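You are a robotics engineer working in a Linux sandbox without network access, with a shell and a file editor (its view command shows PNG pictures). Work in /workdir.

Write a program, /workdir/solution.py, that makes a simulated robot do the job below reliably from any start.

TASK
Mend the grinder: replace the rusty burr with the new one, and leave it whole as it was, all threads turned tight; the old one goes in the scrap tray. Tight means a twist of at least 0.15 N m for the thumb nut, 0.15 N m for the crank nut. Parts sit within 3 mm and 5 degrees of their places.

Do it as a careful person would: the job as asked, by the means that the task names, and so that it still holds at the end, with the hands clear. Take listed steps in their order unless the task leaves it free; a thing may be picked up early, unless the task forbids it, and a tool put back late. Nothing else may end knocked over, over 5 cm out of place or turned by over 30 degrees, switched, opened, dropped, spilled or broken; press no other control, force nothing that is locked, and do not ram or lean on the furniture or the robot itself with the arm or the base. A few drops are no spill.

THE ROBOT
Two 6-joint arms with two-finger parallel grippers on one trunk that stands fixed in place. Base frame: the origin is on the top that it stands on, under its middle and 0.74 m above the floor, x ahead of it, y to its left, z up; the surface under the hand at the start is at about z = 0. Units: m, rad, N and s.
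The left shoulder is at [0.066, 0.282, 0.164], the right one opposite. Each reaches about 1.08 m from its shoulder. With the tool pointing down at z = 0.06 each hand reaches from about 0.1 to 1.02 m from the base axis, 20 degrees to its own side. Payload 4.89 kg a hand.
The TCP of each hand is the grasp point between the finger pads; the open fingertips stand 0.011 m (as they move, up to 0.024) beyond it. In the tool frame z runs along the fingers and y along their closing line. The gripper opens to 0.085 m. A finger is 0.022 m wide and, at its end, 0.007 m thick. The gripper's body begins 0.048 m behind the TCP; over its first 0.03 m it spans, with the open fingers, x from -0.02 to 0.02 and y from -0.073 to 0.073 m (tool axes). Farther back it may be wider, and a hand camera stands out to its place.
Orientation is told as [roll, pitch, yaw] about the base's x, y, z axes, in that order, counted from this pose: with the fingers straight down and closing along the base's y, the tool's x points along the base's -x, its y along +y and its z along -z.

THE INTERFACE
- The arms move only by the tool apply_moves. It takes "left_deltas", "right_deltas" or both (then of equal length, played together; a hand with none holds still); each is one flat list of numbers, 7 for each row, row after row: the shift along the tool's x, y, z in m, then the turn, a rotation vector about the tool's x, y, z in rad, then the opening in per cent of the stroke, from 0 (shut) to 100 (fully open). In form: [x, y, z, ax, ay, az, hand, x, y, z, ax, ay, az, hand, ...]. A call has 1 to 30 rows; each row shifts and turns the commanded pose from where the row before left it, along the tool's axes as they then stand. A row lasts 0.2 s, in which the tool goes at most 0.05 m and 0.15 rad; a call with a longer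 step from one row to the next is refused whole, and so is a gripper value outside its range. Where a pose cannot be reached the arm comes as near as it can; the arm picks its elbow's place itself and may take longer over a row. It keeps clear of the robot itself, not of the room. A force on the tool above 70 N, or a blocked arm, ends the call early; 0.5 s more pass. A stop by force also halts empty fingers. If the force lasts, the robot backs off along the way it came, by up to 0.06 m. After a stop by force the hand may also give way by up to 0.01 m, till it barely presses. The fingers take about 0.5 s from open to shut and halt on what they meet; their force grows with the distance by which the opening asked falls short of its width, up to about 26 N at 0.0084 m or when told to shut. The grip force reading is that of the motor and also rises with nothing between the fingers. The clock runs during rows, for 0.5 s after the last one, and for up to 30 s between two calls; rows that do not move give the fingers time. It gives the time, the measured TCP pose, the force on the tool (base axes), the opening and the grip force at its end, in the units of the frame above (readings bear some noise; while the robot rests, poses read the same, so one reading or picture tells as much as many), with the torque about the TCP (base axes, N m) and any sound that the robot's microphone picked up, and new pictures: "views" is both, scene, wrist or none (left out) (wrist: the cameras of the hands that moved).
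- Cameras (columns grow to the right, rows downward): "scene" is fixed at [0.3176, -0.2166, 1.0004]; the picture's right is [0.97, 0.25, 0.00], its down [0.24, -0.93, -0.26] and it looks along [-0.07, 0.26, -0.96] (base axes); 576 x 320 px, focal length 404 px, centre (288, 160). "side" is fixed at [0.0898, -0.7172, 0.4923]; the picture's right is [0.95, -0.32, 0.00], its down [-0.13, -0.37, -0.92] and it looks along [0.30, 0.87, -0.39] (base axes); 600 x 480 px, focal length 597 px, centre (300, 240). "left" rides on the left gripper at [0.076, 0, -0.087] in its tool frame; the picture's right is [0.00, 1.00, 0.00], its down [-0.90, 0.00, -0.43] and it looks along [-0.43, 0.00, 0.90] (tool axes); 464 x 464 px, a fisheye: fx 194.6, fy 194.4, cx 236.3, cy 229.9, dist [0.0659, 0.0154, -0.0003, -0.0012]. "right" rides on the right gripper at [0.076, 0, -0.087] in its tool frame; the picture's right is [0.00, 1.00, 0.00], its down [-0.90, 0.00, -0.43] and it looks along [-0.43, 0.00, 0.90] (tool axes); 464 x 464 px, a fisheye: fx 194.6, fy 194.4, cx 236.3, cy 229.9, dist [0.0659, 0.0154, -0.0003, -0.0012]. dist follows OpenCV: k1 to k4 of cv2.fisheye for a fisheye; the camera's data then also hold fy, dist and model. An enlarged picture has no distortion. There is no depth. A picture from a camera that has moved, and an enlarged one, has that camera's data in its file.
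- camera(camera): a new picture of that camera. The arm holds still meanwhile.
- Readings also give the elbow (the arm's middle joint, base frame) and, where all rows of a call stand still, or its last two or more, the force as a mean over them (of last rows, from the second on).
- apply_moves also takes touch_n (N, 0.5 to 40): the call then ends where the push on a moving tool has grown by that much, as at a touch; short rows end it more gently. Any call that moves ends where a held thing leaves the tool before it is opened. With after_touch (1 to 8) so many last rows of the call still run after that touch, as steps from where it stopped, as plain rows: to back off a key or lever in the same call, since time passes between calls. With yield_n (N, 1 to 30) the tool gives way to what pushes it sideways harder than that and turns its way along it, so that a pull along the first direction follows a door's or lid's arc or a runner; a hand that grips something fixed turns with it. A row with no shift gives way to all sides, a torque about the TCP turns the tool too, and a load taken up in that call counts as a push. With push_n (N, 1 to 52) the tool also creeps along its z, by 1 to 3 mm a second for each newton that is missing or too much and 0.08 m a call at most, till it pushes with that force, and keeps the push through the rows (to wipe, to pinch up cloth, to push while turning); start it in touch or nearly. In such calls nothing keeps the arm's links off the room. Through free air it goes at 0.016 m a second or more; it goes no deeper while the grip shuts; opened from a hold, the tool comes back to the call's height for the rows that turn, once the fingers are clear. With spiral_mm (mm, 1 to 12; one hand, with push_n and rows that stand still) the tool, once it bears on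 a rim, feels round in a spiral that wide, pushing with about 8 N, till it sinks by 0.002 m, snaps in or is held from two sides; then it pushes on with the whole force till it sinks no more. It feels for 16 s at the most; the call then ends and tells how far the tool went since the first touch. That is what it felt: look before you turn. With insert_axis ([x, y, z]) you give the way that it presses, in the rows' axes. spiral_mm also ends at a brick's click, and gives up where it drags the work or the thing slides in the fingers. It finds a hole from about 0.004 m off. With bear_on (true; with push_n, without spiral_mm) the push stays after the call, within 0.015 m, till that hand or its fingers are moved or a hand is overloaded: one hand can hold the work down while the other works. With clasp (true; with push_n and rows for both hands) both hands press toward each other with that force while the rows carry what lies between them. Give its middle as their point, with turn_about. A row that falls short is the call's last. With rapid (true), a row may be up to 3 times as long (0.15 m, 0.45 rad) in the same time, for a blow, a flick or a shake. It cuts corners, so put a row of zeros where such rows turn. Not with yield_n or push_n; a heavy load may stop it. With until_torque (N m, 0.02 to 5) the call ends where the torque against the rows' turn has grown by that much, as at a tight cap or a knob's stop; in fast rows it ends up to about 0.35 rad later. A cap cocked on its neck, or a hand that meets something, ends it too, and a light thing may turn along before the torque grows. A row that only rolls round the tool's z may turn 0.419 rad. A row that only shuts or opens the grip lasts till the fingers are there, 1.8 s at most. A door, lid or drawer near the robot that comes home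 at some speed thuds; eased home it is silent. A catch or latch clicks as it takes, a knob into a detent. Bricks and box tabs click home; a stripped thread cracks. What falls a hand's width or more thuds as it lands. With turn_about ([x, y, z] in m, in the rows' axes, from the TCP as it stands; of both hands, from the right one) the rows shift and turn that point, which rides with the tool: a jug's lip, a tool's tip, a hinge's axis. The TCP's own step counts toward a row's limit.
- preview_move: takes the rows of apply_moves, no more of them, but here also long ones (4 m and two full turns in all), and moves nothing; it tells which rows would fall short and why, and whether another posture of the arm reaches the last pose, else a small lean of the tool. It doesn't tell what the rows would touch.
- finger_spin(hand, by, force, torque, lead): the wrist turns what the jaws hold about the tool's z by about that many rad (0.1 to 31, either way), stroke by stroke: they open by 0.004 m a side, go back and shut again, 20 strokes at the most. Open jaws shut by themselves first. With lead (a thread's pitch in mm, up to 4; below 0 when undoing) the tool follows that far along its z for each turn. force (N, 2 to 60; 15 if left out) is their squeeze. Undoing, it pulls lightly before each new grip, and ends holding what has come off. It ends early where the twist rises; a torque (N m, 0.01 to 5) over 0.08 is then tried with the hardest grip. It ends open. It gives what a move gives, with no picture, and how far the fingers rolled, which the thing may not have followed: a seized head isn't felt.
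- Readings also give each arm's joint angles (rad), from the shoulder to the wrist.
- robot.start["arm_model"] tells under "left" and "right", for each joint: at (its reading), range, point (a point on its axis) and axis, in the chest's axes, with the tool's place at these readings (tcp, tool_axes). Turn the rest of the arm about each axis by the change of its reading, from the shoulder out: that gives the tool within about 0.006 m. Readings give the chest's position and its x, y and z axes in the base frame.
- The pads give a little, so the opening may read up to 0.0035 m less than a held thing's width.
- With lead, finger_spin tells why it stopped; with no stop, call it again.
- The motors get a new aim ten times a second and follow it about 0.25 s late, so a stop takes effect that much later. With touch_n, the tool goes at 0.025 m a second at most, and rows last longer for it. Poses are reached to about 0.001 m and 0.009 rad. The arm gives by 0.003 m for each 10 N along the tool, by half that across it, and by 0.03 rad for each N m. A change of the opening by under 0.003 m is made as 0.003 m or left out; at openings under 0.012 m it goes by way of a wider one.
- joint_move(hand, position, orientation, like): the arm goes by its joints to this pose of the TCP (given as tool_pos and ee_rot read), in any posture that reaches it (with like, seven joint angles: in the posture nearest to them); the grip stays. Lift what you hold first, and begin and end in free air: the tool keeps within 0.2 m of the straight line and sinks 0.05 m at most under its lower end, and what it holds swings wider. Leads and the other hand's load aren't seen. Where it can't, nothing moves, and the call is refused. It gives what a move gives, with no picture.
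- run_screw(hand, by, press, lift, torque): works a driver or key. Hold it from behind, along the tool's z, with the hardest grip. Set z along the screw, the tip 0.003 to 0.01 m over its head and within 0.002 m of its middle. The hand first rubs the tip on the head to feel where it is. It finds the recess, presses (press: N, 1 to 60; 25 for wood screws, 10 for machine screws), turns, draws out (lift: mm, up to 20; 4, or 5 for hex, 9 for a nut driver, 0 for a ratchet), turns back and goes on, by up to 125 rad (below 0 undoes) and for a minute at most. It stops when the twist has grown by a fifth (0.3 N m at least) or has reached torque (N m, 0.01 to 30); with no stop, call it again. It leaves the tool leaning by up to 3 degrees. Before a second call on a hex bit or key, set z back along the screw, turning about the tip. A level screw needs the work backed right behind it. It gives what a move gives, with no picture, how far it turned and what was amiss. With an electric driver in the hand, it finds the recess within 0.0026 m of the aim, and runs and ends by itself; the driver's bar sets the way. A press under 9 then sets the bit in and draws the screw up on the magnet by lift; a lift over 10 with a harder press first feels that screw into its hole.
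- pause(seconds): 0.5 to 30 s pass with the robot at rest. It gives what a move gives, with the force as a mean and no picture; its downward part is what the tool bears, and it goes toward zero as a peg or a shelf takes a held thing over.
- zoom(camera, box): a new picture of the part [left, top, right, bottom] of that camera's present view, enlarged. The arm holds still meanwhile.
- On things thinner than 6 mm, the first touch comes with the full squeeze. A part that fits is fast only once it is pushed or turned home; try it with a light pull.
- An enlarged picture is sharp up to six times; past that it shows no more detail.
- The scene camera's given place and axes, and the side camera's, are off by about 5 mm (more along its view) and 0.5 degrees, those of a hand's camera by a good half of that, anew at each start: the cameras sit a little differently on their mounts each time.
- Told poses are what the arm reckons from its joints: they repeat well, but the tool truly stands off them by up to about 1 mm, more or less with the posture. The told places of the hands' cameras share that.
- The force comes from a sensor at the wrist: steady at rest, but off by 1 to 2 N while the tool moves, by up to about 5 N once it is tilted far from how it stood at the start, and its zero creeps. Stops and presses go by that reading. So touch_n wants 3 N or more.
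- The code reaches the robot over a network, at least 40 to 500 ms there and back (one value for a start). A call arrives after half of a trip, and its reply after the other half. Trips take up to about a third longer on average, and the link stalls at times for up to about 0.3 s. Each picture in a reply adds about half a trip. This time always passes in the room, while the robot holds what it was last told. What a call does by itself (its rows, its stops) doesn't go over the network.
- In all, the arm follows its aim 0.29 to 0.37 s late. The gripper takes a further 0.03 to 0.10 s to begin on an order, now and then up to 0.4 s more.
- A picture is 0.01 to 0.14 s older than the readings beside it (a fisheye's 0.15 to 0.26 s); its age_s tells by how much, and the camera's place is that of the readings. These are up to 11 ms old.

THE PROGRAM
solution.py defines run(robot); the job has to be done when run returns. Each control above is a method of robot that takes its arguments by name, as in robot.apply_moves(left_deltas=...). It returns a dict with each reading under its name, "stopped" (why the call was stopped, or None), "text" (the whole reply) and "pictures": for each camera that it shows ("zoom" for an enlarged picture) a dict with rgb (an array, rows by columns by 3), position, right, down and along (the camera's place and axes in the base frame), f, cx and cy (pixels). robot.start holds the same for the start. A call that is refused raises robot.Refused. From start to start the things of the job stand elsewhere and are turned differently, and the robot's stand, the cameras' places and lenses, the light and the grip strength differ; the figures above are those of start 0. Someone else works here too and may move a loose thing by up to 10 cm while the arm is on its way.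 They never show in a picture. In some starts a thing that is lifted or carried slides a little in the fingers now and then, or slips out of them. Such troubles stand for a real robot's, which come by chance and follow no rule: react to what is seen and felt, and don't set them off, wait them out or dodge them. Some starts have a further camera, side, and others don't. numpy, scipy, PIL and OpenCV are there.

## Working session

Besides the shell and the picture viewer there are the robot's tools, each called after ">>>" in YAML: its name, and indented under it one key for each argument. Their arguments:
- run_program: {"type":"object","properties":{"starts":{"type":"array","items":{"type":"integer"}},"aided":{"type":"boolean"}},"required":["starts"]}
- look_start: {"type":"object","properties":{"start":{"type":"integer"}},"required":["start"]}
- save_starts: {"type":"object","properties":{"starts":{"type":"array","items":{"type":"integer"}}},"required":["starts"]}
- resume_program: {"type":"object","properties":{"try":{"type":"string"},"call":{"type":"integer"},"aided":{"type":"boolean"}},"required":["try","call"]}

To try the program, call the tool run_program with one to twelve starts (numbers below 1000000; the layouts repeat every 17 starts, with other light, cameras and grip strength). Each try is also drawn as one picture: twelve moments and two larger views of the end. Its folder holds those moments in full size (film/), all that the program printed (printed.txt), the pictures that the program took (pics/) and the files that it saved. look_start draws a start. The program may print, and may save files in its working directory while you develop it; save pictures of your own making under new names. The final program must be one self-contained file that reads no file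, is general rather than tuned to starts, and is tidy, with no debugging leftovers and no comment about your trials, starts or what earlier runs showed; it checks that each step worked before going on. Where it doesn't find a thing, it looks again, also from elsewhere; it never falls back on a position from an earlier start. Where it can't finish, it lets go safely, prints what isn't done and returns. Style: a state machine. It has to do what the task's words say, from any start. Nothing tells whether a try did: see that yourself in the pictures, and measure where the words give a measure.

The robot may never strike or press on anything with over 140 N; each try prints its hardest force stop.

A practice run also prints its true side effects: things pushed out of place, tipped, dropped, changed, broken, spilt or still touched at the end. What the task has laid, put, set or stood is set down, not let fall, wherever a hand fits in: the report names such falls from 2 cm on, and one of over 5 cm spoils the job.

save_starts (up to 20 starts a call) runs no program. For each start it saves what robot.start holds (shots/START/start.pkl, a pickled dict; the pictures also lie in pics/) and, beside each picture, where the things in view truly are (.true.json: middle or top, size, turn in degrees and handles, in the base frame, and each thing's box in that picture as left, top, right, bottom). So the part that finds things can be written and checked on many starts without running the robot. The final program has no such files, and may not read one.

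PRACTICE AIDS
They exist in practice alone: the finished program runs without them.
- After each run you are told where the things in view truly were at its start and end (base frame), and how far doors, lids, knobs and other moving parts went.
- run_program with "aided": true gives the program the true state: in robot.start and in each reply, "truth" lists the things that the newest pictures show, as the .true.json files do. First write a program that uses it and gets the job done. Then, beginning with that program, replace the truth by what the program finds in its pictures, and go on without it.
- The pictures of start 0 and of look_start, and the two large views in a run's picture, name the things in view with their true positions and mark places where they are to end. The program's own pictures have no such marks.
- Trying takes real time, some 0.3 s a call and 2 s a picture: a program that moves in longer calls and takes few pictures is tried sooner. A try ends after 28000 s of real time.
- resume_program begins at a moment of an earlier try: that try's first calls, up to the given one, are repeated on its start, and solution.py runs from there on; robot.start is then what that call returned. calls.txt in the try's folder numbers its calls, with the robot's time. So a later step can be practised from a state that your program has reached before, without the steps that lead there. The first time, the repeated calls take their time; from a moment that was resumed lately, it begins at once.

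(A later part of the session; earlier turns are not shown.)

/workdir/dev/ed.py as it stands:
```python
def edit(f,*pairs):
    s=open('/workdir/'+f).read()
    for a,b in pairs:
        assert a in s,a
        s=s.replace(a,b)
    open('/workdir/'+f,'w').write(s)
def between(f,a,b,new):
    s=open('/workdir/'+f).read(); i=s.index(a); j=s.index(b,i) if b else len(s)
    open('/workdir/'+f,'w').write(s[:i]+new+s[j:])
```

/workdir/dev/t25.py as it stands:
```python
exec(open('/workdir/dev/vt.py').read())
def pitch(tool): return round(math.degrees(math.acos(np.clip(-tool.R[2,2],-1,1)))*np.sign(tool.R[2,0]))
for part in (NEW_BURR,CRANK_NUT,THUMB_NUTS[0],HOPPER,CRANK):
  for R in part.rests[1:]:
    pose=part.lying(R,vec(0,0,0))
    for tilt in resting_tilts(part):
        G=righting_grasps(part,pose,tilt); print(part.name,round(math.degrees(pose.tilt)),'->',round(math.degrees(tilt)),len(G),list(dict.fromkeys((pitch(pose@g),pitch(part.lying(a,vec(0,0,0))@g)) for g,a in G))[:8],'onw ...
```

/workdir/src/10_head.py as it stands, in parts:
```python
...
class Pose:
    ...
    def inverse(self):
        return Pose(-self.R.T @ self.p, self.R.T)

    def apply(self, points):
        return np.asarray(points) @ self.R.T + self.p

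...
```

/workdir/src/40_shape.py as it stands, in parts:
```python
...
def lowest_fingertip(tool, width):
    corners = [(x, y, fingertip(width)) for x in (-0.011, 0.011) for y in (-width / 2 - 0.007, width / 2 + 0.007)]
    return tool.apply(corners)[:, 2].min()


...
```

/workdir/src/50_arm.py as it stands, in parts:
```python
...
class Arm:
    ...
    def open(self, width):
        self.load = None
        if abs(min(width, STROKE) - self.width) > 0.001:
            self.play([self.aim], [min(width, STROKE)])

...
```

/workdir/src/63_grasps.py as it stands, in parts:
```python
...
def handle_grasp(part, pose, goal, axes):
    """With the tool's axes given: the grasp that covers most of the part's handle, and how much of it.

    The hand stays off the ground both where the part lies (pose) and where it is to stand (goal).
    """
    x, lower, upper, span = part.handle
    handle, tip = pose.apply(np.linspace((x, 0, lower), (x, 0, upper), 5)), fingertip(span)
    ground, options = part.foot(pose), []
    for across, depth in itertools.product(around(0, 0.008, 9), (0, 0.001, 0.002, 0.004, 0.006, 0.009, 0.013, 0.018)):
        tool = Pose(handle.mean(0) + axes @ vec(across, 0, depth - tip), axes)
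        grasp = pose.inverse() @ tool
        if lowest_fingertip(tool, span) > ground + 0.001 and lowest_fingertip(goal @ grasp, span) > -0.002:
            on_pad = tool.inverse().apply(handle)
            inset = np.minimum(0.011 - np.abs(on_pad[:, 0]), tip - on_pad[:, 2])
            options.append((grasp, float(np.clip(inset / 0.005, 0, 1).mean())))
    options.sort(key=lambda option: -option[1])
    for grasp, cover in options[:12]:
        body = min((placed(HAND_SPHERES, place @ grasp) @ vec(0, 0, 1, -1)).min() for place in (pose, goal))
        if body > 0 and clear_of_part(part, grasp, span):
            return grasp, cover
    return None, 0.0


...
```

```bash
cd /workdir && cat src/55_sight.py src/60_eyes.py
```

```text
# ---------------------------------------------------------------- finding things

FLAT = (0.003, 0.003, 0.0005, 0.002, 0.002, 0.05)
FIRM = (0.002, 0.002, 0.002, 0.04, 0.04, 0.05)
LOOSE = (0.003, 0.003, 0.003, 0.09, 0.09, 0.09)
WIDE_WINDOWS = (14, 11, 8, 6, 4, 3, 2.5, 2.5)


def best_of(fits):
    """Of (pose, match) pairs, the one that matches best."""
    return max(fits, key=lambda pair: pair[1])


def fit(shape, view, guess, radius, yaws=(0.0,), freedom=FLAT, cell=0.0005, count=2):
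    """Search round a guessed pose, turned by each of the yaws, and refine: (pose, match)."""
    attitude = Pose(np.zeros(3), guess.R)
    places = search(view.outline(shape, guess).placed(attitude), view, guess.p, radius, yaws, cell, count, 4 * cell)
    return best_of(refine(shape, [view], place @ attitude, freedom) for place, _ in places)


def spot(part, view, attitudes, centre, radius, count):
    """Likely poses of a part that lies in one of these attitudes on the level of centre: (pose, score)."""
    cell = max(0.0008, part.size / 45)
    found = []
    for axes in [axes @ rotation(UP * spin) for axes in attitudes
                 for spin in turns(part.period, 3 if part in BURRS and 0.4 < abs(axes[2, 2]) < 0.99 else 1)]:
        lying = part.lying(axes, centre)
        middle = lying.apply(part.middle)
        about_middle = lying.shifted(-middle)
        outline = part.shape.seen_from(about_middle.inverse().apply(vec(0.001, 0, 0.25))).placed(about_middle)
        period = part.period if abs(axes[2, 2]) > 0.99 else TURN
        yaws = turns(period, max(1, round(period * part.size / cell / 4)))
        found += [(place @ about_middle, score)
                  for place, score in search(outline, view, middle, radius, yaws, cell, count, 5 * cell)]
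    return sorted(found, key=lambda pair: -pair[1])


def resolve(part, views, guess, possible):
    """The pose of a part that lies anyhow near the guess, from two close views: (pose, match).

    Poses that pass the test possible come first, and of like matches the one that explains more edges.
    """
    if part.period in (TURN, TURN / 2):
        tilts = [(x, y) for y in (-60, -30, 0, 30, 60) for x in range(0, 360 if part is CRANK else 181, 30)]
    else:
        tilts = [(x, 0) for x in range(15, 180, 15)]
    middle = guess.apply(part.middle)
    level = at_height(middle, part.foot(guess))
    starts = [pose for pose, _ in spot(part, views[0], part.rests, level, 0.012, 1)]
    starts += [pose for pose, _ in spot(part, views[0], tipped(*tilts), level, 0.012, 1)[:5]]
    freedom = (0.003, 0.003, 0.003, 0.15, 0.15, 0.15)
    fits = []
    for start in starts:
        pose, _ = refine(part.shape, views[:1], start, (0.003, 0.003, 0.003, 0.05, 0.05, 0.05))
        ray = unit(views[0].pose.p - pose.apply(part.middle))
        rises = [pose.shifted(ray * rise) for rise in np.arange(-0.024, 0.049, 0.004)]
        pose = max(rises, key=lambda risen: refine(part.shape, views[1:], risen, (0.001,) * 3 + (0.02,) * 3, (8, 4))[1])
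        fits.append(refine(part.shape, views, pose, freedom, WIDE_WINDOWS))

    def merit(found):
        edges = len(views[0].outline(part.shape, found[0]).points)
        return (found[1] + 0.2 * possible(found[0])) * edges ** 0.25

    pose, _ = max(fits, key=merit)
    spins = turns(part.period, 6 if part in BURRS else 1)
    return best_of(refine(part.shape, views, pose.spun(spin), freedom) for spin in spins)


def nearest_twin(pose, other, period):
    """The pose, turned by its symmetry to lie nearest to the other one."""
    yaw = (pose.inverse() @ other).yaw
    return pose.spun(yaw - wrap(yaw, period) if period else yaw)


def solve_mounting(sightings, guess):
    """A hand camera's mounting error, and a point's place, from views of that point at a known height."""
    def unpack(x):
        return Pose(x[:3] * 0.004, rotation(x[3:6] * 0.005)), guess + x[6:] * [0.01, 0.01, 0.0001]

    def misfit(x):
        correction, point = unpack(x)
        errors = [image_plane((camera @ correction).inverse().apply(point)) - image_plane(local)
                  for camera, local in sightings]
        return np.concatenate([np.ravel(errors) / 0.001, x])

    solution = least_squares(misfit, np.zeros(9))
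    return (*unpack(solution.x), float(np.abs(solution.fun[:-9]).max()) * 0.001)


# ---------------------------------------------------------------- looking

LOOKOUTS = [{'right': tool_pose((0.38, -0.12, 0.38), 0), 'left': tool_pose((0.38, 0.18, 0.38), 0)},
            {'right': tool_pose((0.32, -0.26, 0.38), -0.5), 'left': tool_pose((0.32, 0.3, 0.38), 0.5)},
            {'right': tool_pose((0.46, 0.0, 0.42), 0.4), 'left': tool_pose((0.46, 0.08, 0.42), -0.4)}]
CALIBRATION_VIEWS = [(2.1, (0.05, 0.03, 0.05)), (2.1, (0, 0, 0.05)), (0, (0, 0, 0.05)), (0, (0, 0, 0.1)),
                     (0, (0.076, 0, 0.06)), (-2.1, (0, 0, 0.05)), (-2.1, (0.05, -0.03, 0.05))]
TILE = 0.16
TILES = [vec(x, y, 0) for x in np.arange(0.08, 0.6, TILE) for y in np.arange(-0.44, 0.6, TILE)]


class Eyes:
    """Finds and measures things with the hand cameras, and keeps the scene up to date."""

    def __init__(self, scene, arms):
        self.scene, self.poses, self.arms = scene, scene.poses, arms
        self.lookouts = itertools.cycle(LOOKOUTS)

    @staticmethod
    def accept(name, pose, match, least):
        if match < least:
            raise Trouble(f'the {name} is not seen where it should be')
        return pose

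    def look(self, point, height, size, arm=None):
        """An enlarged picture from above, by that arm if it has room, else by the nearer one: (arm, view)."""
        first = arm or self.arms[int(point[1] < -0.05)]
        try:
            return first, first.look_down(point, height, size)
        except NoRoom:
            return first.other, first.other.look_down(point, height, size)

    # the large things

    def outline(self, thing):
        """A large thing's edges as seen from above; for the box, with what is mounted on it."""
        if thing is not BOX:
            return thing.shape
        seated = {part for part in self.scene.mounted - {SPINDLE} if part not in self.poses or self.scene.seated(part)}
        edges = [BOX.shape, ring(0.0215, BOX_TOP, 20)]
        if HOPPER in seated:
            edges[1] = HOPPER.shape.seen_from(vec(0.001, 0, 0.3)).only(slice(None, None, 3)).placed(Pose.upright(UP * BOX_TOP))
        for nut_, x in zip(THUMB_NUTS, (STUD_RADIUS, -STUD_RADIUS)):
            edges.append(ring(0.012, THUMB_NUT_TOP, 16, x=x) if nut_ in seated else ring(0.003, STUD_TOP, 16, -1, x))
        return joined(edges)

    @staticmethod
    def showing(thing, view, arm):
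        """The tray and the board show best by their colour."""
        return view.coloured(RED if thing is TRAY else GREY, arm.table_tone) if thing in (TRAY, BOARD) else view

    def best_in(self, thing, view):
        """Where a large thing most likely is, in a view of the whole table: (pose, score)."""
        outline = self.outline(thing)
        yaws, cell = (turns(TURN, 120), 0.006) if thing is LEAFLET else (turns(math.pi, 36), 0.0035)
        places = search(outline, view, vec(0.38, 0, 0), 0.5, yaws, cell, count=4, layer=0.002)
        if thing is BOX:
            places = [(pose, (score + refine(outline, [view], pose, FIRM, (4, 3, 2.5, 2))[1]) / 2.3)
                      for pose, score in places]
        return best_of(places)

    def scan(self, things):
        """Find large things anywhere on the table, each time from the next lookout."""
        found = {}
        for lookout in itertools.islice(self.lookouts, len(LOOKOUTS)):
            views = []
            for arm in self.arms[::-1]:
                arm.travel(lookout[arm.side])
                views.append((arm.picture(), arm))
                arm.table_tone = views[-1][0].table_tone()
            for thing in set(things) - set(found):
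                pose, score = best_of(self.best_in(thing, self.showing(thing, view, arm)) for view, arm in views)
                if score > 0.44:
                    found[thing] = pose
            if len(found) == len(things):
                return found
        raise Trouble('not in sight: ' + ', '.join(thing.name for thing in things if thing not in found))

    def survey(self):
        self.poses.clear()
        self.poses.update(self.scan([BOX, TRAY, BOARD, LEAFLET]))
        self.poses[SPINDLE] = self.poses[BOX].shifted(UP * SPINDLE_TOP)
        for part in self.scene.mounted - {SPINDLE}:
            self.poses[part] = self.scene.seat(part)

    def locate(self, thing, arm=None):
        """Measure the box, the tray or the board; if it has been moved, look for it."""
        def measure(guess):
            outline = self.outline(thing)
            looker, view = self.look(at_height(guess.p, outline.points[0, 2]), 0.29, 0.115, arm)
            return fit(outline, self.showing(thing, view, looker), guess, 0.02, around(0, 0.15, 11), cell=0.001)

        fits = [measure(self.poses[thing])]
        if fits[0][1] < 0.48:
            fits.append(measure(nearest_twin(self.scan([thing])[thing], self.poses[thing], math.pi)))
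        pose = self.accept(thing.name, *best_of(fits), 0.33)
        pose = Pose.upright(at_height(pose.p, 0), pose.yaw)
        if thing is BOX:
            self.scene.move_box(pose)
        self.poses[thing] = pose

    # the spindle and what is on it

    def locate_crank(self, arm):
        """The way that the mounted crank points."""
        self.locate(BOX, arm)
        hub = self.scene.seat(CRANK).p
        arm, view = self.look(at_height(hub, BOX_TOP), 0.29, 0.13, arm)
        pose, _ = search(CRANK_ARM, view.coloured(RED, arm.table_tone), hub, 0.001, turns(TURN, 180), 0.001)[0]
        pose, match = refine(CRANK_ARM, [view], Pose.upright(hub, pose.yaw), (0, 0.0005, 0.001, 0, 0.02, 0.05))
        self.point_crank(self.accept(CRANK.name, pose, match, 0.3).yaw)

    def point_crank(self, yaw):
        for thing in (SPINDLE, CRANK):
            self.poses[thing] = Pose.upright(self.poses[thing].p, yaw)

    def locate_spindle(self, arm):
        """The place of the bare spindle, and the turn of its square."""
        self.locate(BOX, arm)
        guess = self.poses[SPINDLE]
        _, view = self.look(guess.p, 0.15, 0.02, arm)
        pose, match = fit(SPINDLE.shape, view, guess, 0.008, around(0, math.pi / 4, 19), cell=0.0003)
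        self.accept(SPINDLE.name, pose, match, 0.45)
        self.poses[SPINDLE] = Pose.upright(at_height(pose.p, SPINDLE_TOP), pose.yaw)

    def locate_screw(self, arm, nut_):
        """The seat of a nut, from the tip of its screw."""
        seat = self.scene.seat(nut_)
        tip = Pose.upright(at_height(seat.p, STUD_TOP if nut_ in THUMB_NUTS else SPINDLE_TOP))
        tip, match = fit(SCREW_TIP, arm.look_down(tip.p, 0.15, 0.02), tip, 0.005, cell=0.0003)
        return Pose(at_height(self.accept(f'screw of the {nut_.name}', tip, match, 0.3).p, seat.p[2]), seat.R)

    def calibrate(self, arm):
        """Measure how a hand camera sits, by looking at the crank nut from all round."""
        nut_pose = Pose.upright(self.poses[CRANK_NUT].p)
        neutral, sightings = arm.neutral_yaw(nut_pose.p), []
        for turn, offset in CALIBRATION_VIEWS:
            arm.travel(tool_pose(nut_pose.spun(neutral + turn).apply(offset), neutral + turn))
            view = arm.picture(nut_pose.p, 0.025)
            ray = unit(nut_pose.p - view.pose.p)
            seen, match = best_of(fit(CRANK_NUT.shape, view, nut_pose.shifted(depth * ray), 0.015,
                                      freedom=(0.003, 0.003, 0.004, 0, 0, 0), count=1) for depth in around(0, 0.012, 5))
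            if match > 0.45:
                sightings.append((view.told, view.pose.inverse().apply(seen.p)))
        if len(sightings) < 5:
            raise Trouble(f'the {arm.side} camera does not see the crank nut well')
        correction, nut_top, error = solve_mounting(sightings, nut_pose.p)
        if error > 0.006:
            raise Trouble(f'the views of the {arm.side} camera do not agree')
        arm.correction = correction
        self.poses[CRANK_NUT] = Pose.upright(nut_top)

    # the parts

    def sight(self, arm, part, freedom=None):
        """Measure a part again from where the hand stands."""
        guess = self.poses[part]
        freedom = freedom or (LOOSE if part is CRANK else FLAT if guess.tilt < 0.02 else FIRM)
        view = arm.picture(guess.apply(part.shape.points), 0.012)
        pose, match = best_of([refine(part.shape, [view], guess, freedom, WIDE_WINDOWS),
                               fit(part.shape, view, guess, 0.01, around(0, 0.16, 9) if part.period else (0,), freedom)])
        self.note(part, self.accept(part.name, pose, match, 0.42), guess, view)

    def note(self, part, pose, guess, view):
        """Keep a part's pose; one that is about on the table is slid along the line of sight to rest on it."""
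        if part.foot(pose) < 0.003:
            ray = view.pose.p - pose.apply(part.middle)
            pose = pose.shifted(-part.foot(pose) * ray / ray[2])
        self.poses[part] = nearest_twin(pose, guess, part.period)

    def measure_load(self, arm):
        """See how the load sits in the fingers, where it may have slid or swung."""
        part, guess = arm.load, arm.pose @ arm.hold
        view = arm.picture(guess.apply(part.shape.points), 0.008)
        starts = [guess.shifted(arm.pose.R @ vec(x, 0, 0) + UP * z) for x in around(0, 0.003, 3) for z in (0.003, 0, -0.003, -0.007)]
        pose, match = max((refine(part.shape, [view], start, LOOSE, WIDE_WINDOWS) for start in starts),
                          key=lambda found: found[1] - 12 * math.dist(found[0].p, guess.p))
        self.poses[part] = nearest_twin(self.accept(f'held {part.name}', pose, match, 0.35), guess, part.period)
        arm.hold = arm.pose.inverse() @ self.poses[part]

    def possible(self, part, pose, slack=0.0):
        """Whether a part could lie there: not sunk into anything, and not just another part that is known."""
        middle = pose.apply(part.middle)
        others = [thing for thing in self.poses if thing is not part]
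        floor = BOX_TOP if self.scene.over(BOX, middle, -0.008) else 0.0
        propped = self.scene.room(placed(part.spheres, pose), [part]) < 0.008
        return (floor - 0.003 - slack < part.foot(pose) and (propped or part.foot(pose) < 0.003 + slack)
                and gap(np.append(middle, 0)[None], FIXTURES) > 0
                and all(np.linalg.norm(middle - self.poses[other].apply(other.middle)) > 0.012 for other in others
                        if isinstance(other, Part) and (other.period == part.period or other is CRANK))
                and self.scene.room(np.append(middle, 0)[None], [thing for thing in self.poses if thing is not LEAFLET]) > 0)

    def inspect(self, part, guess):
        """Look closely from two places; true if the part is there, however it lies."""
        middle, size = guess.apply(part.middle), part.size + 0.016
        try:
            arm, view = self.look(middle, 0.15 + part.size, size)
            aside = [arm.aim.shifted(0.07 * heading(bearing(view.pose.p - middle) + turn) + UP * z)
                     for z in (0, 0.05) for turn in (math.pi, 2.3, -2.3, 1.57, -1.57, 0.8, -0.8, 0)]
            arm.travel(choose(aside, arm.room_to_pass, 'second place to look from'))
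        except NoRoom:
            return False
        pose, match = resolve(part, [view, arm.picture(middle, size)], guess, partial(self.possible, part))
        if match < 0.55 or not self.possible(part, pose, 0.001):
            return False
        self.note(part, pose, guess, view)
        return True

    def suspects(self, part, centre, radius):
        """Poses near the centre at which something looks like the part: (pose, match)."""
        levels = [0.0] + [BOARD_TOP] * self.scene.over(BOARD, centre, radius)
        if self.scene.over(BOX, centre, radius):
            levels += [BOX_TOP] + [HOPPER_RIM] * (HOPPER in self.scene.mounted and part is CRANK)
        try:
            _, view = self.look(centre, 0.32, radius + 0.5 * part.size + 0.01)
        except NoRoom:
            return []
        attitudes = part.rests + tipped((25, 0)) * (part not in (CRANK, HOPPER))
        poses = [refine(part.shape, [view], pose, (0.002, 0.002, 0.002, 0.08, 0.08, 0.08))[0] for level in levels
                 for pose, _ in spot(part, view, attitudes, at_height(centre, level), radius, 6)]
        fits = [(pose, all_round_match(part.shape, view, pose)) for pose in poses]
        return [(pose, match) for pose, match in fits if match > 0.42 and self.possible(part, pose, 0.004)]

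    def hunt(self, part, near):
        """Search the table for a part, outward from a point; true if it is found."""
        tiles = sorted(TILES, key=lambda tile: flat_distance(tile, near))
        tried = []
        for batch in ([at_height(near, 0)], tiles[:4], tiles[4:12], tiles[12:]):
            suspects = [suspect for tile in batch for suspect in self.suspects(part, tile, 0.6 * TILE)]
            limit = len(tried) + 1 + min(len(batch), 4)
            for pose, _ in sorted(suspects, key=lambda pair: -pair[1]):
                middle = pose.apply(part.middle)
                if len(tried) < limit and all(np.linalg.norm(middle - place) > 0.01 for place in tried):
                    tried.append(middle)
                    if self.inspect(part, pose):
                        return True
        return False
```

```bash
cd /workdir && cat dev/debug.py dev/mc.py dev/vt.py; OMP_NUM_THREADS=1 timeout 300 python3 dev/t25.py
```

```text
# ================================================================ development wrapper (not in the final file)
import pickle, os, traceback, time, io, glob, json
np.set_printoptions(precision=4, suppress=True, linewidth=170)
_S = dict(calls=0, job=None, steps=0, view=None, cpu=0.0)
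HOOKS = []
def log(*a):
    s = ' '.join(str(np.round(x, 4)) if isinstance(x, (float, np.floating, np.ndarray)) else str(x) for x in a)
    with open('log.txt', 'a') as f: f.write('[%d %.0fs] %s\n' % (_S['calls'], _S['job'].link.readings['clock'] if _S['job'] else 0, s))
_call = Link.call
def _logged_call(self, control, **kw):
    cpu = time.process_time() - _S['cpu']
    if cpu > 8: log('   cpu %.0f' % cpu)
    r = _call(self, control, **kw); _S['calls'] += 1; _S['cpu'] = time.process_time()
    skip = ('clock', 'left_', 'right_', 'chest', 'left joints', 'right joints')
    extra = [l for l in r['text'].split('\n') if l and not l.startswith(skip)]
    if control in ('apply_moves', 'pause', 'joint_move') and (r['stopped'] and 'until_torque' not in kw or any('sound' in l or 'heard' in l or 'short' in l for l in extra)): log('   STOP/SOUND', (r['stopped'] or '')[:70], [l[:150] for l in extra if not l.startswith('stopped')])
    with open('trace.txt', 'a') as f:
        f.write('%d %s %s t=%.1f ' % (_S['calls'], control, {k: (len(v)//7 if k.endswith('deltas') else v) for k, v in kw.items()}, r.get('clock', 0)) + ' | '.join('%s %s %s F%s T%s w%s q%s' % (h[0], r[h+'_tool_pos'], r[h+'_ee_rot'], r[h+'_wrist_force'], r[h+'_torque'], r[h+'_opening'], r[h+'_joint angles'][-1]) for h in ('left', 'right') if h+'_tool_pos' in r) + ' ' + str(extra)[:200] + '\n')
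    if r.get('pictures'):
        _S['lastpic'] = list(r['pictures'].values())[0]; _S['lasttruth'] = r.get('truth')
    return r
Link.call = _logged_call
_picture = Arm.picture
def _saved_picture(self, point=None, size=0.0):
    v = _picture(self, point, size); v.number = _S['calls']; v.truth = _S['lasttruth']; _S['view'] = v
    os.makedirs('v', exist_ok=True)
    pickle.dump(dict(pic=_S['lastpic'], corr=(self.correction.p, self.correction.R), tool=(self.pose.p, self.pose.R), side=self.side, truth=v.truth, tone=self.table_tone, opening=self.reading('opening')), open('v/%04d.pkl' % v.number, 'wb'))
    return v
Arm.picture = _saved_picture
_NAMES = {'box': 'grinder box', 'crank': 'grinder crank', 'hopper': 'grinder hopper', 'spindle': 'grinder spindle', 'new burr': 'burr', 'leaflet': 'grinder leaflet', 'board': 'spares board', 'first thumb nut': 'thumb nut', 'second thumb nut': 'thumb nut'}
_THINGS = {t.name: t for t in list(globals().values()) + list(THUMB_NUTS) if isinstance(t, Thing)}
def note(name, p, m, thing=None, tag=''):
    v = _S['view']; n = name.replace('held ', ''); thing = thing or _THINGS.get(n)
    shape = SCREW_TIP if thing is None else _S['job'].eyes.outline(BOX) if thing is BOX else thing.shape
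    im = np.clip(v.rgb * 1.4, 0, 255).astype(np.uint8).copy()
    for u, w in v.project(v.outline(shape, p).placed(p).points):
        if abs(u) < 3000 and abs(w) < 3000: cv2.circle(im, (int(u * 16), int(w * 16)), 16, (0, 255, 0), -1, cv2.LINE_AA, 4)
    cv2.imwrite('v/%04d_%s.jpg' % (v.number, name.replace(' ', '_')), im[..., ::-1])
    pickle.dump((p.p, p.R), open('v/%04d_%s.pose' % (v.number, name.replace(' ', '_')), 'wb'))
    n = _NAMES.get(n, n); mid = p.apply(thing.middle) if isinstance(thing, Part) else p.p
    T = sorted([t for t in (v.truth or []) if t['name'] == n and 'centre' in t], key=lambda t: flat_distance(t['centre'], p.p))
    old = _S['job'].poses.get(thing)
    log(tag + name, 'm=%.2f' % m, np.round(mid * 1000, 1), 'yaw %.1f tilt %.1f' % (math.degrees(p.yaw), math.degrees(p.tilt)),
        ('d=%s' % np.round((p.p - old.p) * 1000, 1)) if old is not None else '', ('| T %s %s %s' % (T[0]['centre'], T[0]['yaw'], T[0]['tilt'])) if T else '')
_accept = Eyes.accept
def _logged_accept(name, pose, match, least):
    note(name, pose, match, tag='' if match >= least else 'REJECT '); return _accept(name, pose, match, least)
Eyes.accept = staticmethod(_logged_accept)
_resolve = resolve
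def resolve(part, views, guess, possible):
    pose, m = _resolve(part, views, guess, possible); note(part.name, pose, m, part, 'resolve '); return pose, m
_solve_mounting = solve_mounting
def solve_mounting(s, g):
    r = _solve_mounting(s, g); log('mounting', len(s), r[0].p * 1000, rotvec_of(r[0].R), r[1] * 1000, r[2]); return r
_scan = Eyes.scan
def _logged_scan(self, things):
    r = _scan(self, things); log('scan', *['%s %s %.0f;' % (t.name, np.round(p.p[:2], 3), math.degrees(p.yaw)) for t, p in r.items()]); return r
Eyes.scan = _logged_scan
_suspects = Eyes.suspects
def _logged_suspects(self, part, c, radius):
    r = _suspects(self, part, c, radius); log('suspects', c[:2], ['%s %.2f' % (np.round(p.apply(part.middle), 3), m) for p, m in sorted(r, key=lambda x: -x[1])[:3]]); return r
Eyes.suspects = _logged_suspects
_stroke = Hands.stroke
def _logged_stroke(self, arm, nut_, angle, rate=0.4, **stops):
    r = _stroke(self, arm, nut_, angle, rate, **stops)
    if r[1] or rate < 0.4: log('  stroke %.2f done %.2f %s turns %.2f T %.2f Fz %.1f' % (angle, r[0], 'RESIST' if r[1] else '', self.scene.turns[nut_], arm.reading('torque')[2], arm.reading('wrist_force')[2]), stops)
    return r
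Hands.stroke = _logged_stroke
_lower = Hands.lower
def _logged_lower(self, arm, pose, step):
    r = _lower(self, arm, pose, step); log('  lower -> %.1f mm' % (r * 1000)); return r
Hands.lower = _logged_lower
_free = Hands.comes_free
def _logged_free(self, arm):
    r = _free(self, arm); log('  comes_free', r); return r
Hands.comes_free = _logged_free
_step = Job.step
def _logged_step(self):
    if self.state is not State.PLAN:
        log('=====', _S['steps'], self.state.name, self.part.name if self.part else ''); _S['steps'] += 1
    for hook in HOOKS: hook(self)
    n = len(self.troubles); _step(self)
    if _S['steps'] >= STOP_AT: self.state = State.DONE
Job.step = _logged_step
_print = print
def print(*a):
    log('PRINT', *a); _print(str(a[0])[:110])
def run(robot):
    job = _S['job'] = Job(robot)
    try:
        job.run(); _print('END calls', _S['calls'], 'troubles', len(job.troubles))
    except Exception as e:
        log(traceback.format_exc()); _print('FAIL', job.state, repr(e)[:200], 'calls', _S['calls'])
"""Monte Carlo of drops in the dry run: usage mc.py seed count [part]"""
import sys; A=sys.argv; sys.argv=['x']; exec(open('/workdir/dev/dry.py').read().split("if __name__")[0])
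import io,contextlib
PARTS=[CRANK_NUT,CRANK,THUMB_NUTS[0],THUMB_NUTS[1],HOPPER,OLD_BURR,NEW_BURR]
def trial(seed,verbose=False):
    rng=np.random.default_rng(seed); s=int(rng.integers(17)); part=PARTS[rng.integers(7)] if len(A)<4 or A[3]=='v' else PARTS[int(A[3])]; nth=0 if part in BURRS else int(rng.integers(2))
    job=make(s); st=dict(n=0,info=None); sd,ins=job.hands.set_down,job.hands.insert; rb=job.link.robot
    def drop(arm,to):
        if arm.load is not part: return
        st['n']+=1
        if st['n']!=nth+1: return
        mid=job.poses[part].p+(to.p-job.poses[part].p)*rng.random()**2
        for _ in range(200):
            xy=at_height(mid+rng.normal(0,.06,3),0); k=rng.integers(len(part.rests)); onbox=job.scene.over(BOX,xy,-.02)
            pose=part.lying(rotation(UP*rng.uniform(0,TURN))@part.rests[k],at_height(xy,BOX_TOP*onbox))
            pts=pose.apply(part.shape.points)[::3]; pts=np.column_stack([pts,np.zeros(len(pts))])
            if job.scene.room(pts,[part])>-.0005 and gap(pts,FIXTURES)>-.01: break
        job.true[part]=pose; st['info']='%s nth %d at %s tilt %.0f'%(part.name,nth,pose.apply(part.middle).round(3),math.degrees(pose.tilt)); arm.load=None
        raise Trouble('dropped')
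    job.hands.set_down=lambda arm,pose:(drop(arm,pose),sd(arm,pose))[1]
    job.hands.insert=lambda arm,seat,e:(drop(arm,seat),ins(arm,seat,e))[1]
    out=io.StringIO(); t=time.time()
    with contextlib.redirect_stdout(sys.stdout if verbose else out):
        try: go(job,verbose=verbose)
        except Exception: print(traceback.format_exc())
    L=out.getvalue().split('\n'); ok='The grinder is mended.' in L
    print(seed,'L%d'%s,'OK ' if ok else 'BAD',st['info'],'regrasps',job.regrasps,'troubles',len(job.troubles),'%.0fs'%(time.time()-t),'' if ok and len(job.troubles)<2 else list(dict.fromkeys(l[:70] for l in L[1:] if l and 'Not done' not in l))[:3] if 'Traceback' not in out.getvalue() else L[-6:],flush=True)
for seed in range(int(A[1]),int(A[1])+int(A[2])): trial(seed,A[-1]=='v')
import pickle,glob,sys,json,os
for f in sorted(glob.glob('/workdir/src/*.py')): exec(compile(open(f).read(),f,'exec'))
from PIL import Image, ImageDraw
np.set_printoptions(precision=4,suppress=True,linewidth=160)
def load(f,corr=ORIGIN):
    pic,L=pickle.load(open(f,'rb')); v=View(pic,corr); v.L=L; v.pic=pic; return v
def draw(view,outs,scale=1,gain=1.5,label=''):
    im=np.clip(view.rgb*gain,0,255).astype(np.uint8); im=cv2.resize(im,None,fx=scale,fy=scale,interpolation=cv2.INTER_CUBIC)
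    for o,col in zip(outs,[(0,255,0),(0,255,255),(255,0,255),(255,255,0)]*5):
        P=o.points if hasattr(o,'points') else np.atleast_2d(o)
        for u,v in (view.project(P)+0.5)*scale-0.5:
            if abs(u)<5000 and abs(v)<5000: cv2.circle(im,(int(u*16),int(v*16)),16,col,-1,cv2.LINE_AA,4)
    cv2.putText(im,label,(3,14),0,0.5,(255,255,0)); return im
def tile(ims,cols,out='/workdir/tmp/a.png',size=None):
    if size: ims=[cv2.resize(i,(size,int(size*i.shape[0]/i.shape[1])),interpolation=cv2.INTER_AREA) for i in ims]
    h=max(i.shape[0] for i in ims); w=max(i.shape[1] for i in ims); W=np.zeros((h*((len(ims)+cols-1)//cols),w*min(cols,len(ims)),3),np.uint8)
    for k,i in enumerate(ims): W[(k//cols)*h:(k//cols)*h+i.shape[0],(k%cols)*w:(k%cols)*w+i.shape[1]]=i
    Image.fromarray(W).save(out)
def truth0(s):
    T={}
    for f in glob.glob(f'/workdir/shots/{s%17}/pics/*.true.json'):
        for t in json.load(open(f))['things']: T.setdefault(t['name'],t)
    return T
def plan(v,pose,z,x0,x1,y0,y1,ppm=4,gain=1.6,tick=5):
    """plan view in pose's frame (mm), x to the right, y up, with tick grid"""
    xs=np.arange(x0*ppm,x1*ppm)/ppm/1000; ys=np.arange(y1*ppm,y0*ppm,-1)/ppm/1000
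    P=np.stack(np.broadcast_arrays(xs[None],ys[:,None],z),-1)
    im=np.clip(sample(v.rgb,v.project(pose.apply(P)))*gain,0,255).astype(np.uint8).copy()
    for x in range(-1000,1000,tick):
        for y in range(-1000,1000,tick):
            if x0<x<x1 and y0<y<y1: cv2.circle(im,((x-x0)*ppm,(y1-y)*ppm),1 if x and y else 2,(0,255,0) if x%(2*tick)==0 and y%(2*tick)==0 else (0,120,255),-1)
    return im
def vload(f):
    """f = runs/x/v/NNNN_name.pose or NNNN.pkl"""
    d=pickle.load(open(os.path.join(os.path.dirname(f),os.path.basename(f)[:4]+'.pkl'),'rb'))
    v=View(d['pic'],Pose(*d['corr'])); v.tool=Pose(*d['tool']); v.truth=d['truth']; v.tone=d['tone']; v.side=d['side']; v.f=f
    if f.endswith('.pose'): v.fit=Pose(*pickle.load(open(f,'rb')))
    return v
def T_of(v,name,near=None):
    T=[t for t in v.truth if t['name']==name and 'centre' in t]
    if near is not None: T.sort(key=lambda t: flat_distance(t['centre'],near))
    return T[0] if T else None
def bundle(make,x0,sx,items,windows=(6,4,3,2.5,2)):
    """make(x,view,pose)->outline; items=[(view,pose,freedom)]"""
    x0=np.array(x0,float); sx=np.array(sx,float); n=len(x0); u=np.zeros(n+6*len(items))
    def pl(u,k):
        v,p,fr=items[k]; s=u[n+6*k:n+6*k+6]*fr; q=p@Pose(s[:3],rotation(s[3:])); return make(x0+u[:n]*sx,v,p).placed(q),q
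    for w in windows:
        E=[nearest_edges(pl(u,k)[0],items[k][0],w) for k in range(len(items))]
        def res(u):
            r=np.concatenate([((items[k][0].project(pl(u,k)[0].points)-E[k][1])*E[k][0]).sum(1) for k in range(len(items))]); return r
        W=np.concatenate([e[2] for e in E]); r=res(u); J=np.column_stack([(res(u+.01*d)-r)/.01 for d in np.eye(len(u))]); s=np.zeros(len(u))
        for _ in range(5):
            t=.25*W/(1+((r+J@s)/(.3*w))**2); H=J.T@(t[:,None]*J)+np.eye(len(u)); s=-np.linalg.solve(H,J.T@(t*r)+u)
        u=u+s
    print('x mm',((x0+u[:n]*sx)*1000).round(2),'\nsd  ',(np.sqrt(np.diag(np.linalg.inv(H)))[:n]*sx*1000).round(2),'match %.2f'%np.mean(W*(abs(res(u))<1.2)))
    return x0+u[:n]*sx,[pl(u,k) for k in range(len(items))]
new burr 106 -> 0 4 [(-45, 61), (60, -46), (-52, 54), (67, -39)] onward 0
new burr 106 -> 106 34 [(0, 0), (-7, -7), (7, 7), (-15, -15), (15, 15), (22, 22), (-22, -22), (-30, -30)] onward 4
new burr 106 -> 180 14 [(-37, 37), (37, -37), (-30, 44), (30, -44), (-45, 29), (45, -29), (-22, 52), (22, -52)] onward 8
new burr 180 -> 0 0 [] onward 
new burr 180 -> 106 168 [(-37, 37), (37, -37), (-30, 44), (30, -44), (45, -29), (-45, 29), (-22, 52), (22, -52)] onward 4
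new burr 180 -> 180 408 [(0, 0), (-7, -7), (7, 7), (-15, -15), (15, 15), (22, 22), (-22, -22), (-30, -30)] onward 8
crank nut 90 -> 0 10 [(52, -38), (-30, 60), (45, -45), (-45, 45), (67, -23), (-37, 53), (-52, 38), (60, -30)] onward 0
crank nut 90 -> 90 34 [(0, 0), (-7, -7), (7, 7), (-15, -15), (15, 15), (22, 22), (-22, -22), (-30, -30)] onward 8
crank nut 90 -> 180 6 [(-30, 60), (-45, 45), (45, -45), (-37, 53), (60, -30), (67, -23)] onward 8
crank nut 180 -> 0 0 [] onward 
crank nut 180 -> 90 12 [(-30, 60)] onward 8
crank nut 180 -> 180 264 [(0, 0), (-7, -7), (7, 7), (-15, -15), (15, 15), (-22, -22), (22, 22), (-30, -30)] onward 8
first thumb nut 90 -> 0 9 [(45, -45), (-45, 45), (67, -23), (-37, 53), (52, -38), (-52, 38), (-30, 60), (60, -30)] onward 0
first thumb nut 90 -> 90 34 [(0, 0), (-7, -7), (7, 7), (-15, -15), (15, 15), (22, 22), (-22, -22), (-30, -30)] onward 8
first thumb nut 90 -> 180 3 [(-30, 60), (60, -30), (67, -23)] onward 0
first thumb nut 180 -> 0 0 [] onward 
first thumb nut 180 -> 90 0 [] onward 
first thumb nut 180 -> 180 264 [(0, 0), (7, 7), (-7, -7), (-15, -15), (15, 15), (22, 22), (-22, -22), (-30, -30)] onward 0
hopper 75 -> 0 1 [(-7, 68)] onward 0
hopper 75 -> 75 13 [(0, 0), (7, 7), (-7, -7), (-15, -15), (15, 15), (22, 22), (-22, -22), (-30, -30)] onward 1
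hopper 75 -> 150 10 [(-37, 38), (-30, 45), (30, -45), (-22, 53), (22, -53), (-15, 60), (15, -60), (-7, 68)] onward 8
hopper 150 -> 0 0 [] onward 
hopper 150 -> 75 11 [(37, -38), (-37, 38), (45, -30), (-45, 30), (52, -23), (-52, 23), (60, -15), (-60, 15)] onward 1
hopper 150 -> 150 11 [(-37, -37), (37, 37), (45, 45), (-45, -45), (52, 52), (-52, -52), (60, 60), (-60, -60)] onward 8
crank 91 -> 0 12 [(60, -31), (45, -46), (-45, 46), (-22, 69), (-37, 54), (37, -54), (-30, 61), (52, -39)] onward 0
crank 91 -> 91 32 [(0, 0), (-7, -7), (7, 7), (15, 15), (-15, -15), (22, 22), (-22, -22), (-30, -30)] onward 8
crank 91 -> 160 13 [(-22, 47), (22, -47), (30, -39), (-30, 39), (-15, 54), (-37, 32), (37, -32), (-7, 62)] onward 8
crank 91 -> 0 12 [(60, -31), (45, -46), (-45, 46), (-22, 69), (37, -54), (-37, 54), (-30, 61), (52, -39)] onward 0
crank 91 -> 91 32 [(0, 0), (-7, -7), (7, 7), (-15, -15), (15, 15), (22, 22), (-22, -22), (30, 30)] onward 8
crank 91 -> 160 13 [(22, -47), (-22, 47), (-30, 39), (30, -39), (-15, 54), (-37, 32), (37, -32), (-7, 62)] onward 8
crank 160 -> 0 0 [] onward 
crank 160 -> 91 0 [] onward 
crank 160 -> 160 0 [] onward 
```

```bash
cd /workdir && python3 - <<'E'
exec(open('dev/ed.py').read())
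edit('src/63_grasps.py',("""        if lowest_fingertip(tool, span) > ground + 0.001 and lowest_fingertip(goal @ grasp, span) > -0.002:
            on_pad = tool.inverse().apply(handle)
            inset = np.minimum(0.011 - np.abs(on_pad[:, 0]), tip - on_pad[:, 2])
            options.append((grasp, float(np.clip(inset / 0.005, 0, 1).mean())))
""","""        overhang = -lowest_fingertip(goal @ grasp, span)
        if lowest_fingertip(tool, span) > ground + 0.001 and overhang < 0.004:
            on_pad = tool.inverse().apply(handle)
            inset = np.minimum(0.011 - np.abs(on_pad[:, 0]), tip - on_pad[:, 2])
            options.append((grasp, min(float(np.clip(inset / 0.005, 0, 1).mean()), 0.4 if overhang > 0.002 else 1.0)))
"""))
E
OMP_NUM_THREADS=1 timeout 300 python3 dev/t25.py | grep -v "^crank 9\|^crank 1"; cat dev/dry.py
```

```text
new burr 106 -> 0 4 [(-45, 61), (60, -46), (-52, 54), (67, -39)] onward 0
new burr 106 -> 106 34 [(0, 0), (-7, -7), (7, 7), (-15, -15), (15, 15), (22, 22), (-22, -22), (-30, -30)] onward 4
new burr 106 -> 180 14 [(-37, 37), (37, -37), (-30, 44), (30, -44), (-45, 29), (45, -29), (-22, 52), (22, -52)] onward 8
new burr 180 -> 0 0 [] onward 
new burr 180 -> 106 168 [(-37, 37), (37, -37), (-30, 44), (30, -44), (45, -29), (-45, 29), (-22, 52), (22, -52)] onward 4
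new burr 180 -> 180 408 [(0, 0), (-7, -7), (7, 7), (-15, -15), (15, 15), (22, 22), (-22, -22), (-30, -30)] onward 8
crank nut 90 -> 0 10 [(52, -38), (-30, 60), (45, -45), (-45, 45), (67, -23), (-37, 53), (-52, 38), (60, -30)] onward 0
crank nut 90 -> 90 34 [(0, 0), (-7, -7), (7, 7), (-15, -15), (15, 15), (22, 22), (-22, -22), (-30, -30)] onward 8
crank nut 90 -> 180 8 [(-30, 60), (-45, 45), (45, -45), (52, -38), (-52, 38), (-37, 53), (60, -30), (67, -23)] onward 8
crank nut 180 -> 0 0 [] onward 
crank nut 180 -> 90 24 [(-37, 53), (-30, 60)] onward 8
crank nut 180 -> 180 264 [(0, 0), (-7, -7), (7, 7), (-15, -15), (15, 15), (-22, -22), (22, 22), (-30, -30)] onward 8
first thumb nut 90 -> 0 9 [(45, -45), (-45, 45), (67, -23), (-37, 53), (52, -38), (-52, 38), (-30, 60), (60, -30)] onward 0
first thumb nut 90 -> 90 34 [(0, 0), (-7, -7), (7, 7), (-15, -15), (15, 15), (22, 22), (-22, -22), (-30, -30)] onward 8
first thumb nut 90 -> 180 8 [(-45, 45), (45, -45), (52, -38), (-52, 38), (-37, 53), (60, -30), (-30, 60), (67, -23)] onward 8
first thumb nut 180 -> 0 0 [] onward 
first thumb nut 180 -> 90 24 [(-37, 53), (-30, 60)] onward 8
first thumb nut 180 -> 180 264 [(0, 0), (7, 7), (-7, -7), (-15, -15), (15, 15), (22, 22), (-22, -22), (-30, -30)] onward 8
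hopper 75 -> 0 1 [(-7, 68)] onward 0
hopper 75 -> 75 13 [(0, 0), (7, 7), (-7, -7), (-15, -15), (15, 15), (22, 22), (-22, -22), (-30, -30)] onward 1
hopper 75 -> 150 10 [(-37, 38), (-30, 45), (30, -45), (-22, 53), (22, -53), (-15, 60), (15, -60), (-7, 68)] onward 8
hopper 150 -> 0 0 [] onward 
hopper 150 -> 75 11 [(37, -38), (-37, 38), (45, -30), (-45, 30), (52, -23), (-52, 23), (60, -15), (-60, 15)] onward 1
hopper 150 -> 150 11 [(-37, -37), (37, 37), (45, 45), (-45, -45), (52, 52), (-52, -52), (60, 60), (-60, -60)] onward 8
"""planner dry run: ideal robot, eyes replaced by a known world"""
exec(open('/workdir/dev/vt.py').read())
import time, traceback
class Fake:
    class Refused(Exception): pass
    def __init__(self,s):
        self.start=pickle.load(open(f'/workdir/shots/{s}/start.pkl','rb')); self.r=dict(self.start); self.calls=0; self.rows=0; self.job=None; self.r['stopped']=None
    def pose(self,h): return Pose(vec(*self.r[h+'_tool_pos']),Rotation.from_euler('xyz',self.r[h+'_ee_rot']).as_matrix()@TOOL_DOWN)
    def apply_moves(self,left_deltas=None,right_deltas=None,**k):
        h='left' if left_deltas else 'right'; D=np.reshape(left_deltas or right_deltas,(-1,7)); p=self.pose(h); self.calls+=1; self.rows+=len(D)
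        arm=self.job.arms[h=='right']
        for d in D:
            roll=np.abs(d[3:5]).max()<1e-4 and np.abs(d[:2]).max()<1e-4
            if np.linalg.norm(d[:3])>.05 or np.linalg.norm(d[3:6])>(.419 if roll else .15): raise RuntimeError(('row too long',d))
            p=p@Pose(d[:3],rotation(d[3:6]))
        self.r[h+'_tool_pos']=list(p.p); self.r[h+'_ee_rot']=list(Rotation.from_matrix(p.R@TOOL_DOWN).as_euler('xyz'))
        w=D[-1,6]/100*.085; self.r[h+'_opening']=w if w>0 else arm.span*(not self.empty)
        self.r['stopped']='torque' if 'until_torque' in k and self.job.scene.turns[self.job.part]>6.1 else None
        return dict(self.r)
    empty=False
    def pause(self,**k): self.calls+=1; self.r['stopped']=None; return dict(self.r)
    def camera(self,camera): self.calls+=1; return dict(self.r)
    def zoom(self,camera,box): self.calls+=1; return dict(self.r,pictures=dict(zoom=self.start['pictures'][camera]))
def world(s):
    T=pickle.load(open('/workdir/dev/truth.pkl','rb'))[s]; W={}
    g=lambda n,dy=0: Pose.upright(at_height(T[n]['centre'],0),math.radians(T[n]['yaw']+dy))
    W[BOX]=g('grinder box',45); W[TRAY]=g('scrap tray'); W[BOARD]=g('spares board')
    return T,W
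LEAF={}
def make(s,verbose=False):
    rb=Fake(s); job=Job(rb); rb.job=job; e=job.eyes; T,W=world(s); P=job.poses
    W[LEAFLET]=Pose(*pickle.load(open('/workdir/dev/leaf.pkl','rb'))[s])
    job.T=T; job.true={}
    def scan(things):
        for arm in e.arms[::-1]: arm.travel(LOOKOUTS[0][arm.side])
        return {t:W[t] for t in things}
    e.scan=scan
    def locate(thing,arm=None): e.look(at_height(P[thing].p,e.outline(thing).points[0,2]),.29,.115,arm)
    e.locate=locate
    st=dict(first=True)
    def locate_crank(arm):
        locate(BOX,arm)
        if st['first']: e.point_crank(math.radians(T['grinder crank']['yaw'])); st['first']=False
    e.locate_crank=locate_crank
    sw=job.hands.swing_crank
    def swing_crank(yaw): sw(yaw); e.point_crank(yaw)
    job.hands.swing_crank=swing_crank
    e.locate_spindle=lambda arm:(locate(BOX,arm),e.look(P[SPINDLE].p,.15,.02,arm))
    def locate_screw(arm,n): seat=job.scene.seat(n); arm.look_down(at_height(seat.p,STUD_TOP if n in THUMB_NUTS else SPINDLE_TOP),.15,.02); return seat
    e.locate_screw=locate_screw
    def calibrate(arm):
        n=Pose.upright(P[CRANK_NUT].p); ne=arm.neutral_yaw(n.p)
        for turn,o in CALIBRATION_VIEWS: arm.travel(tool_pose(n.spun(ne+turn).apply(o),ne+turn))
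    e.calibrate=calibrate
    e.sight=lambda *a,**k:None; e.measure_load=lambda *a:None
    b=T['burr']; job.true[NEW_BURR]=NEW_BURR.lying(rotation(UP*math.radians(b['yaw'])),at_height(b['centre'],.01))
    if b['tilt']>3:
        out=unit(at_height(vec(*b['centre'])-W[BOARD].p,0)); l=W[BOARD].R.T@out; i=int(abs(l[1])>abs(l[0])); out=W[BOARD].R[:,i]*np.sign(l[i]); t=math.radians(b['tilt'])
        job.true[NEW_BURR]=NEW_BURR.lying(swing(UP,UP*math.cos(t)+out*math.sin(t))@rotation(UP*math.radians(b['yaw'])),at_height(b['centre'],0))
    ins=e.inspect
    def inspect(part,guess):
        global resolve
        tr=job.true.pop(part,None) or guess
        resolve=lambda *a:(tr,1.0)
        r=ins(part,tr)
        if not r: print('   inspect false',part.name,e.possible(part,tr)); P[part]=tr
        return True
    e.inspect=inspect
    e.hunt=lambda part,near:(e.look(at_height(near,0),.32,.1),inspect(part,None))[1]
    return job
def go(job,until=None,verbose=False):
    while job.state is not State.DONE and not (until and until(job)):
        t=time.process_time(); st,part=job.state,job.part; job.step(); t=time.process_time()-t
        if verbose and st is not State.PLAN or t>12: print('  ',st.name,part and part.name,'%.0fs'%t,part in job.poses and (job.poses[part].p.round(3),round(job.poses[part].tilt,2)),flush=True)
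if __name__=='__main__':
    for s in map(int,sys.argv[1].split(',')):
        t=time.time(); print('start',s,flush=True); job=make(s)
        try: go(job,verbose=len(sys.argv)>2)
        except Exception: traceback.print_exc()
        print('  calls',job.link.robot.calls,'rows',job.link.robot.rows,'troubles',len(job.troubles),'%.0fs'%(time.time()-t),[(k[0].side[0],k[1].name[0],round(v[1],2)) for k,v in job.hands.sectors.items()],flush=True)
```

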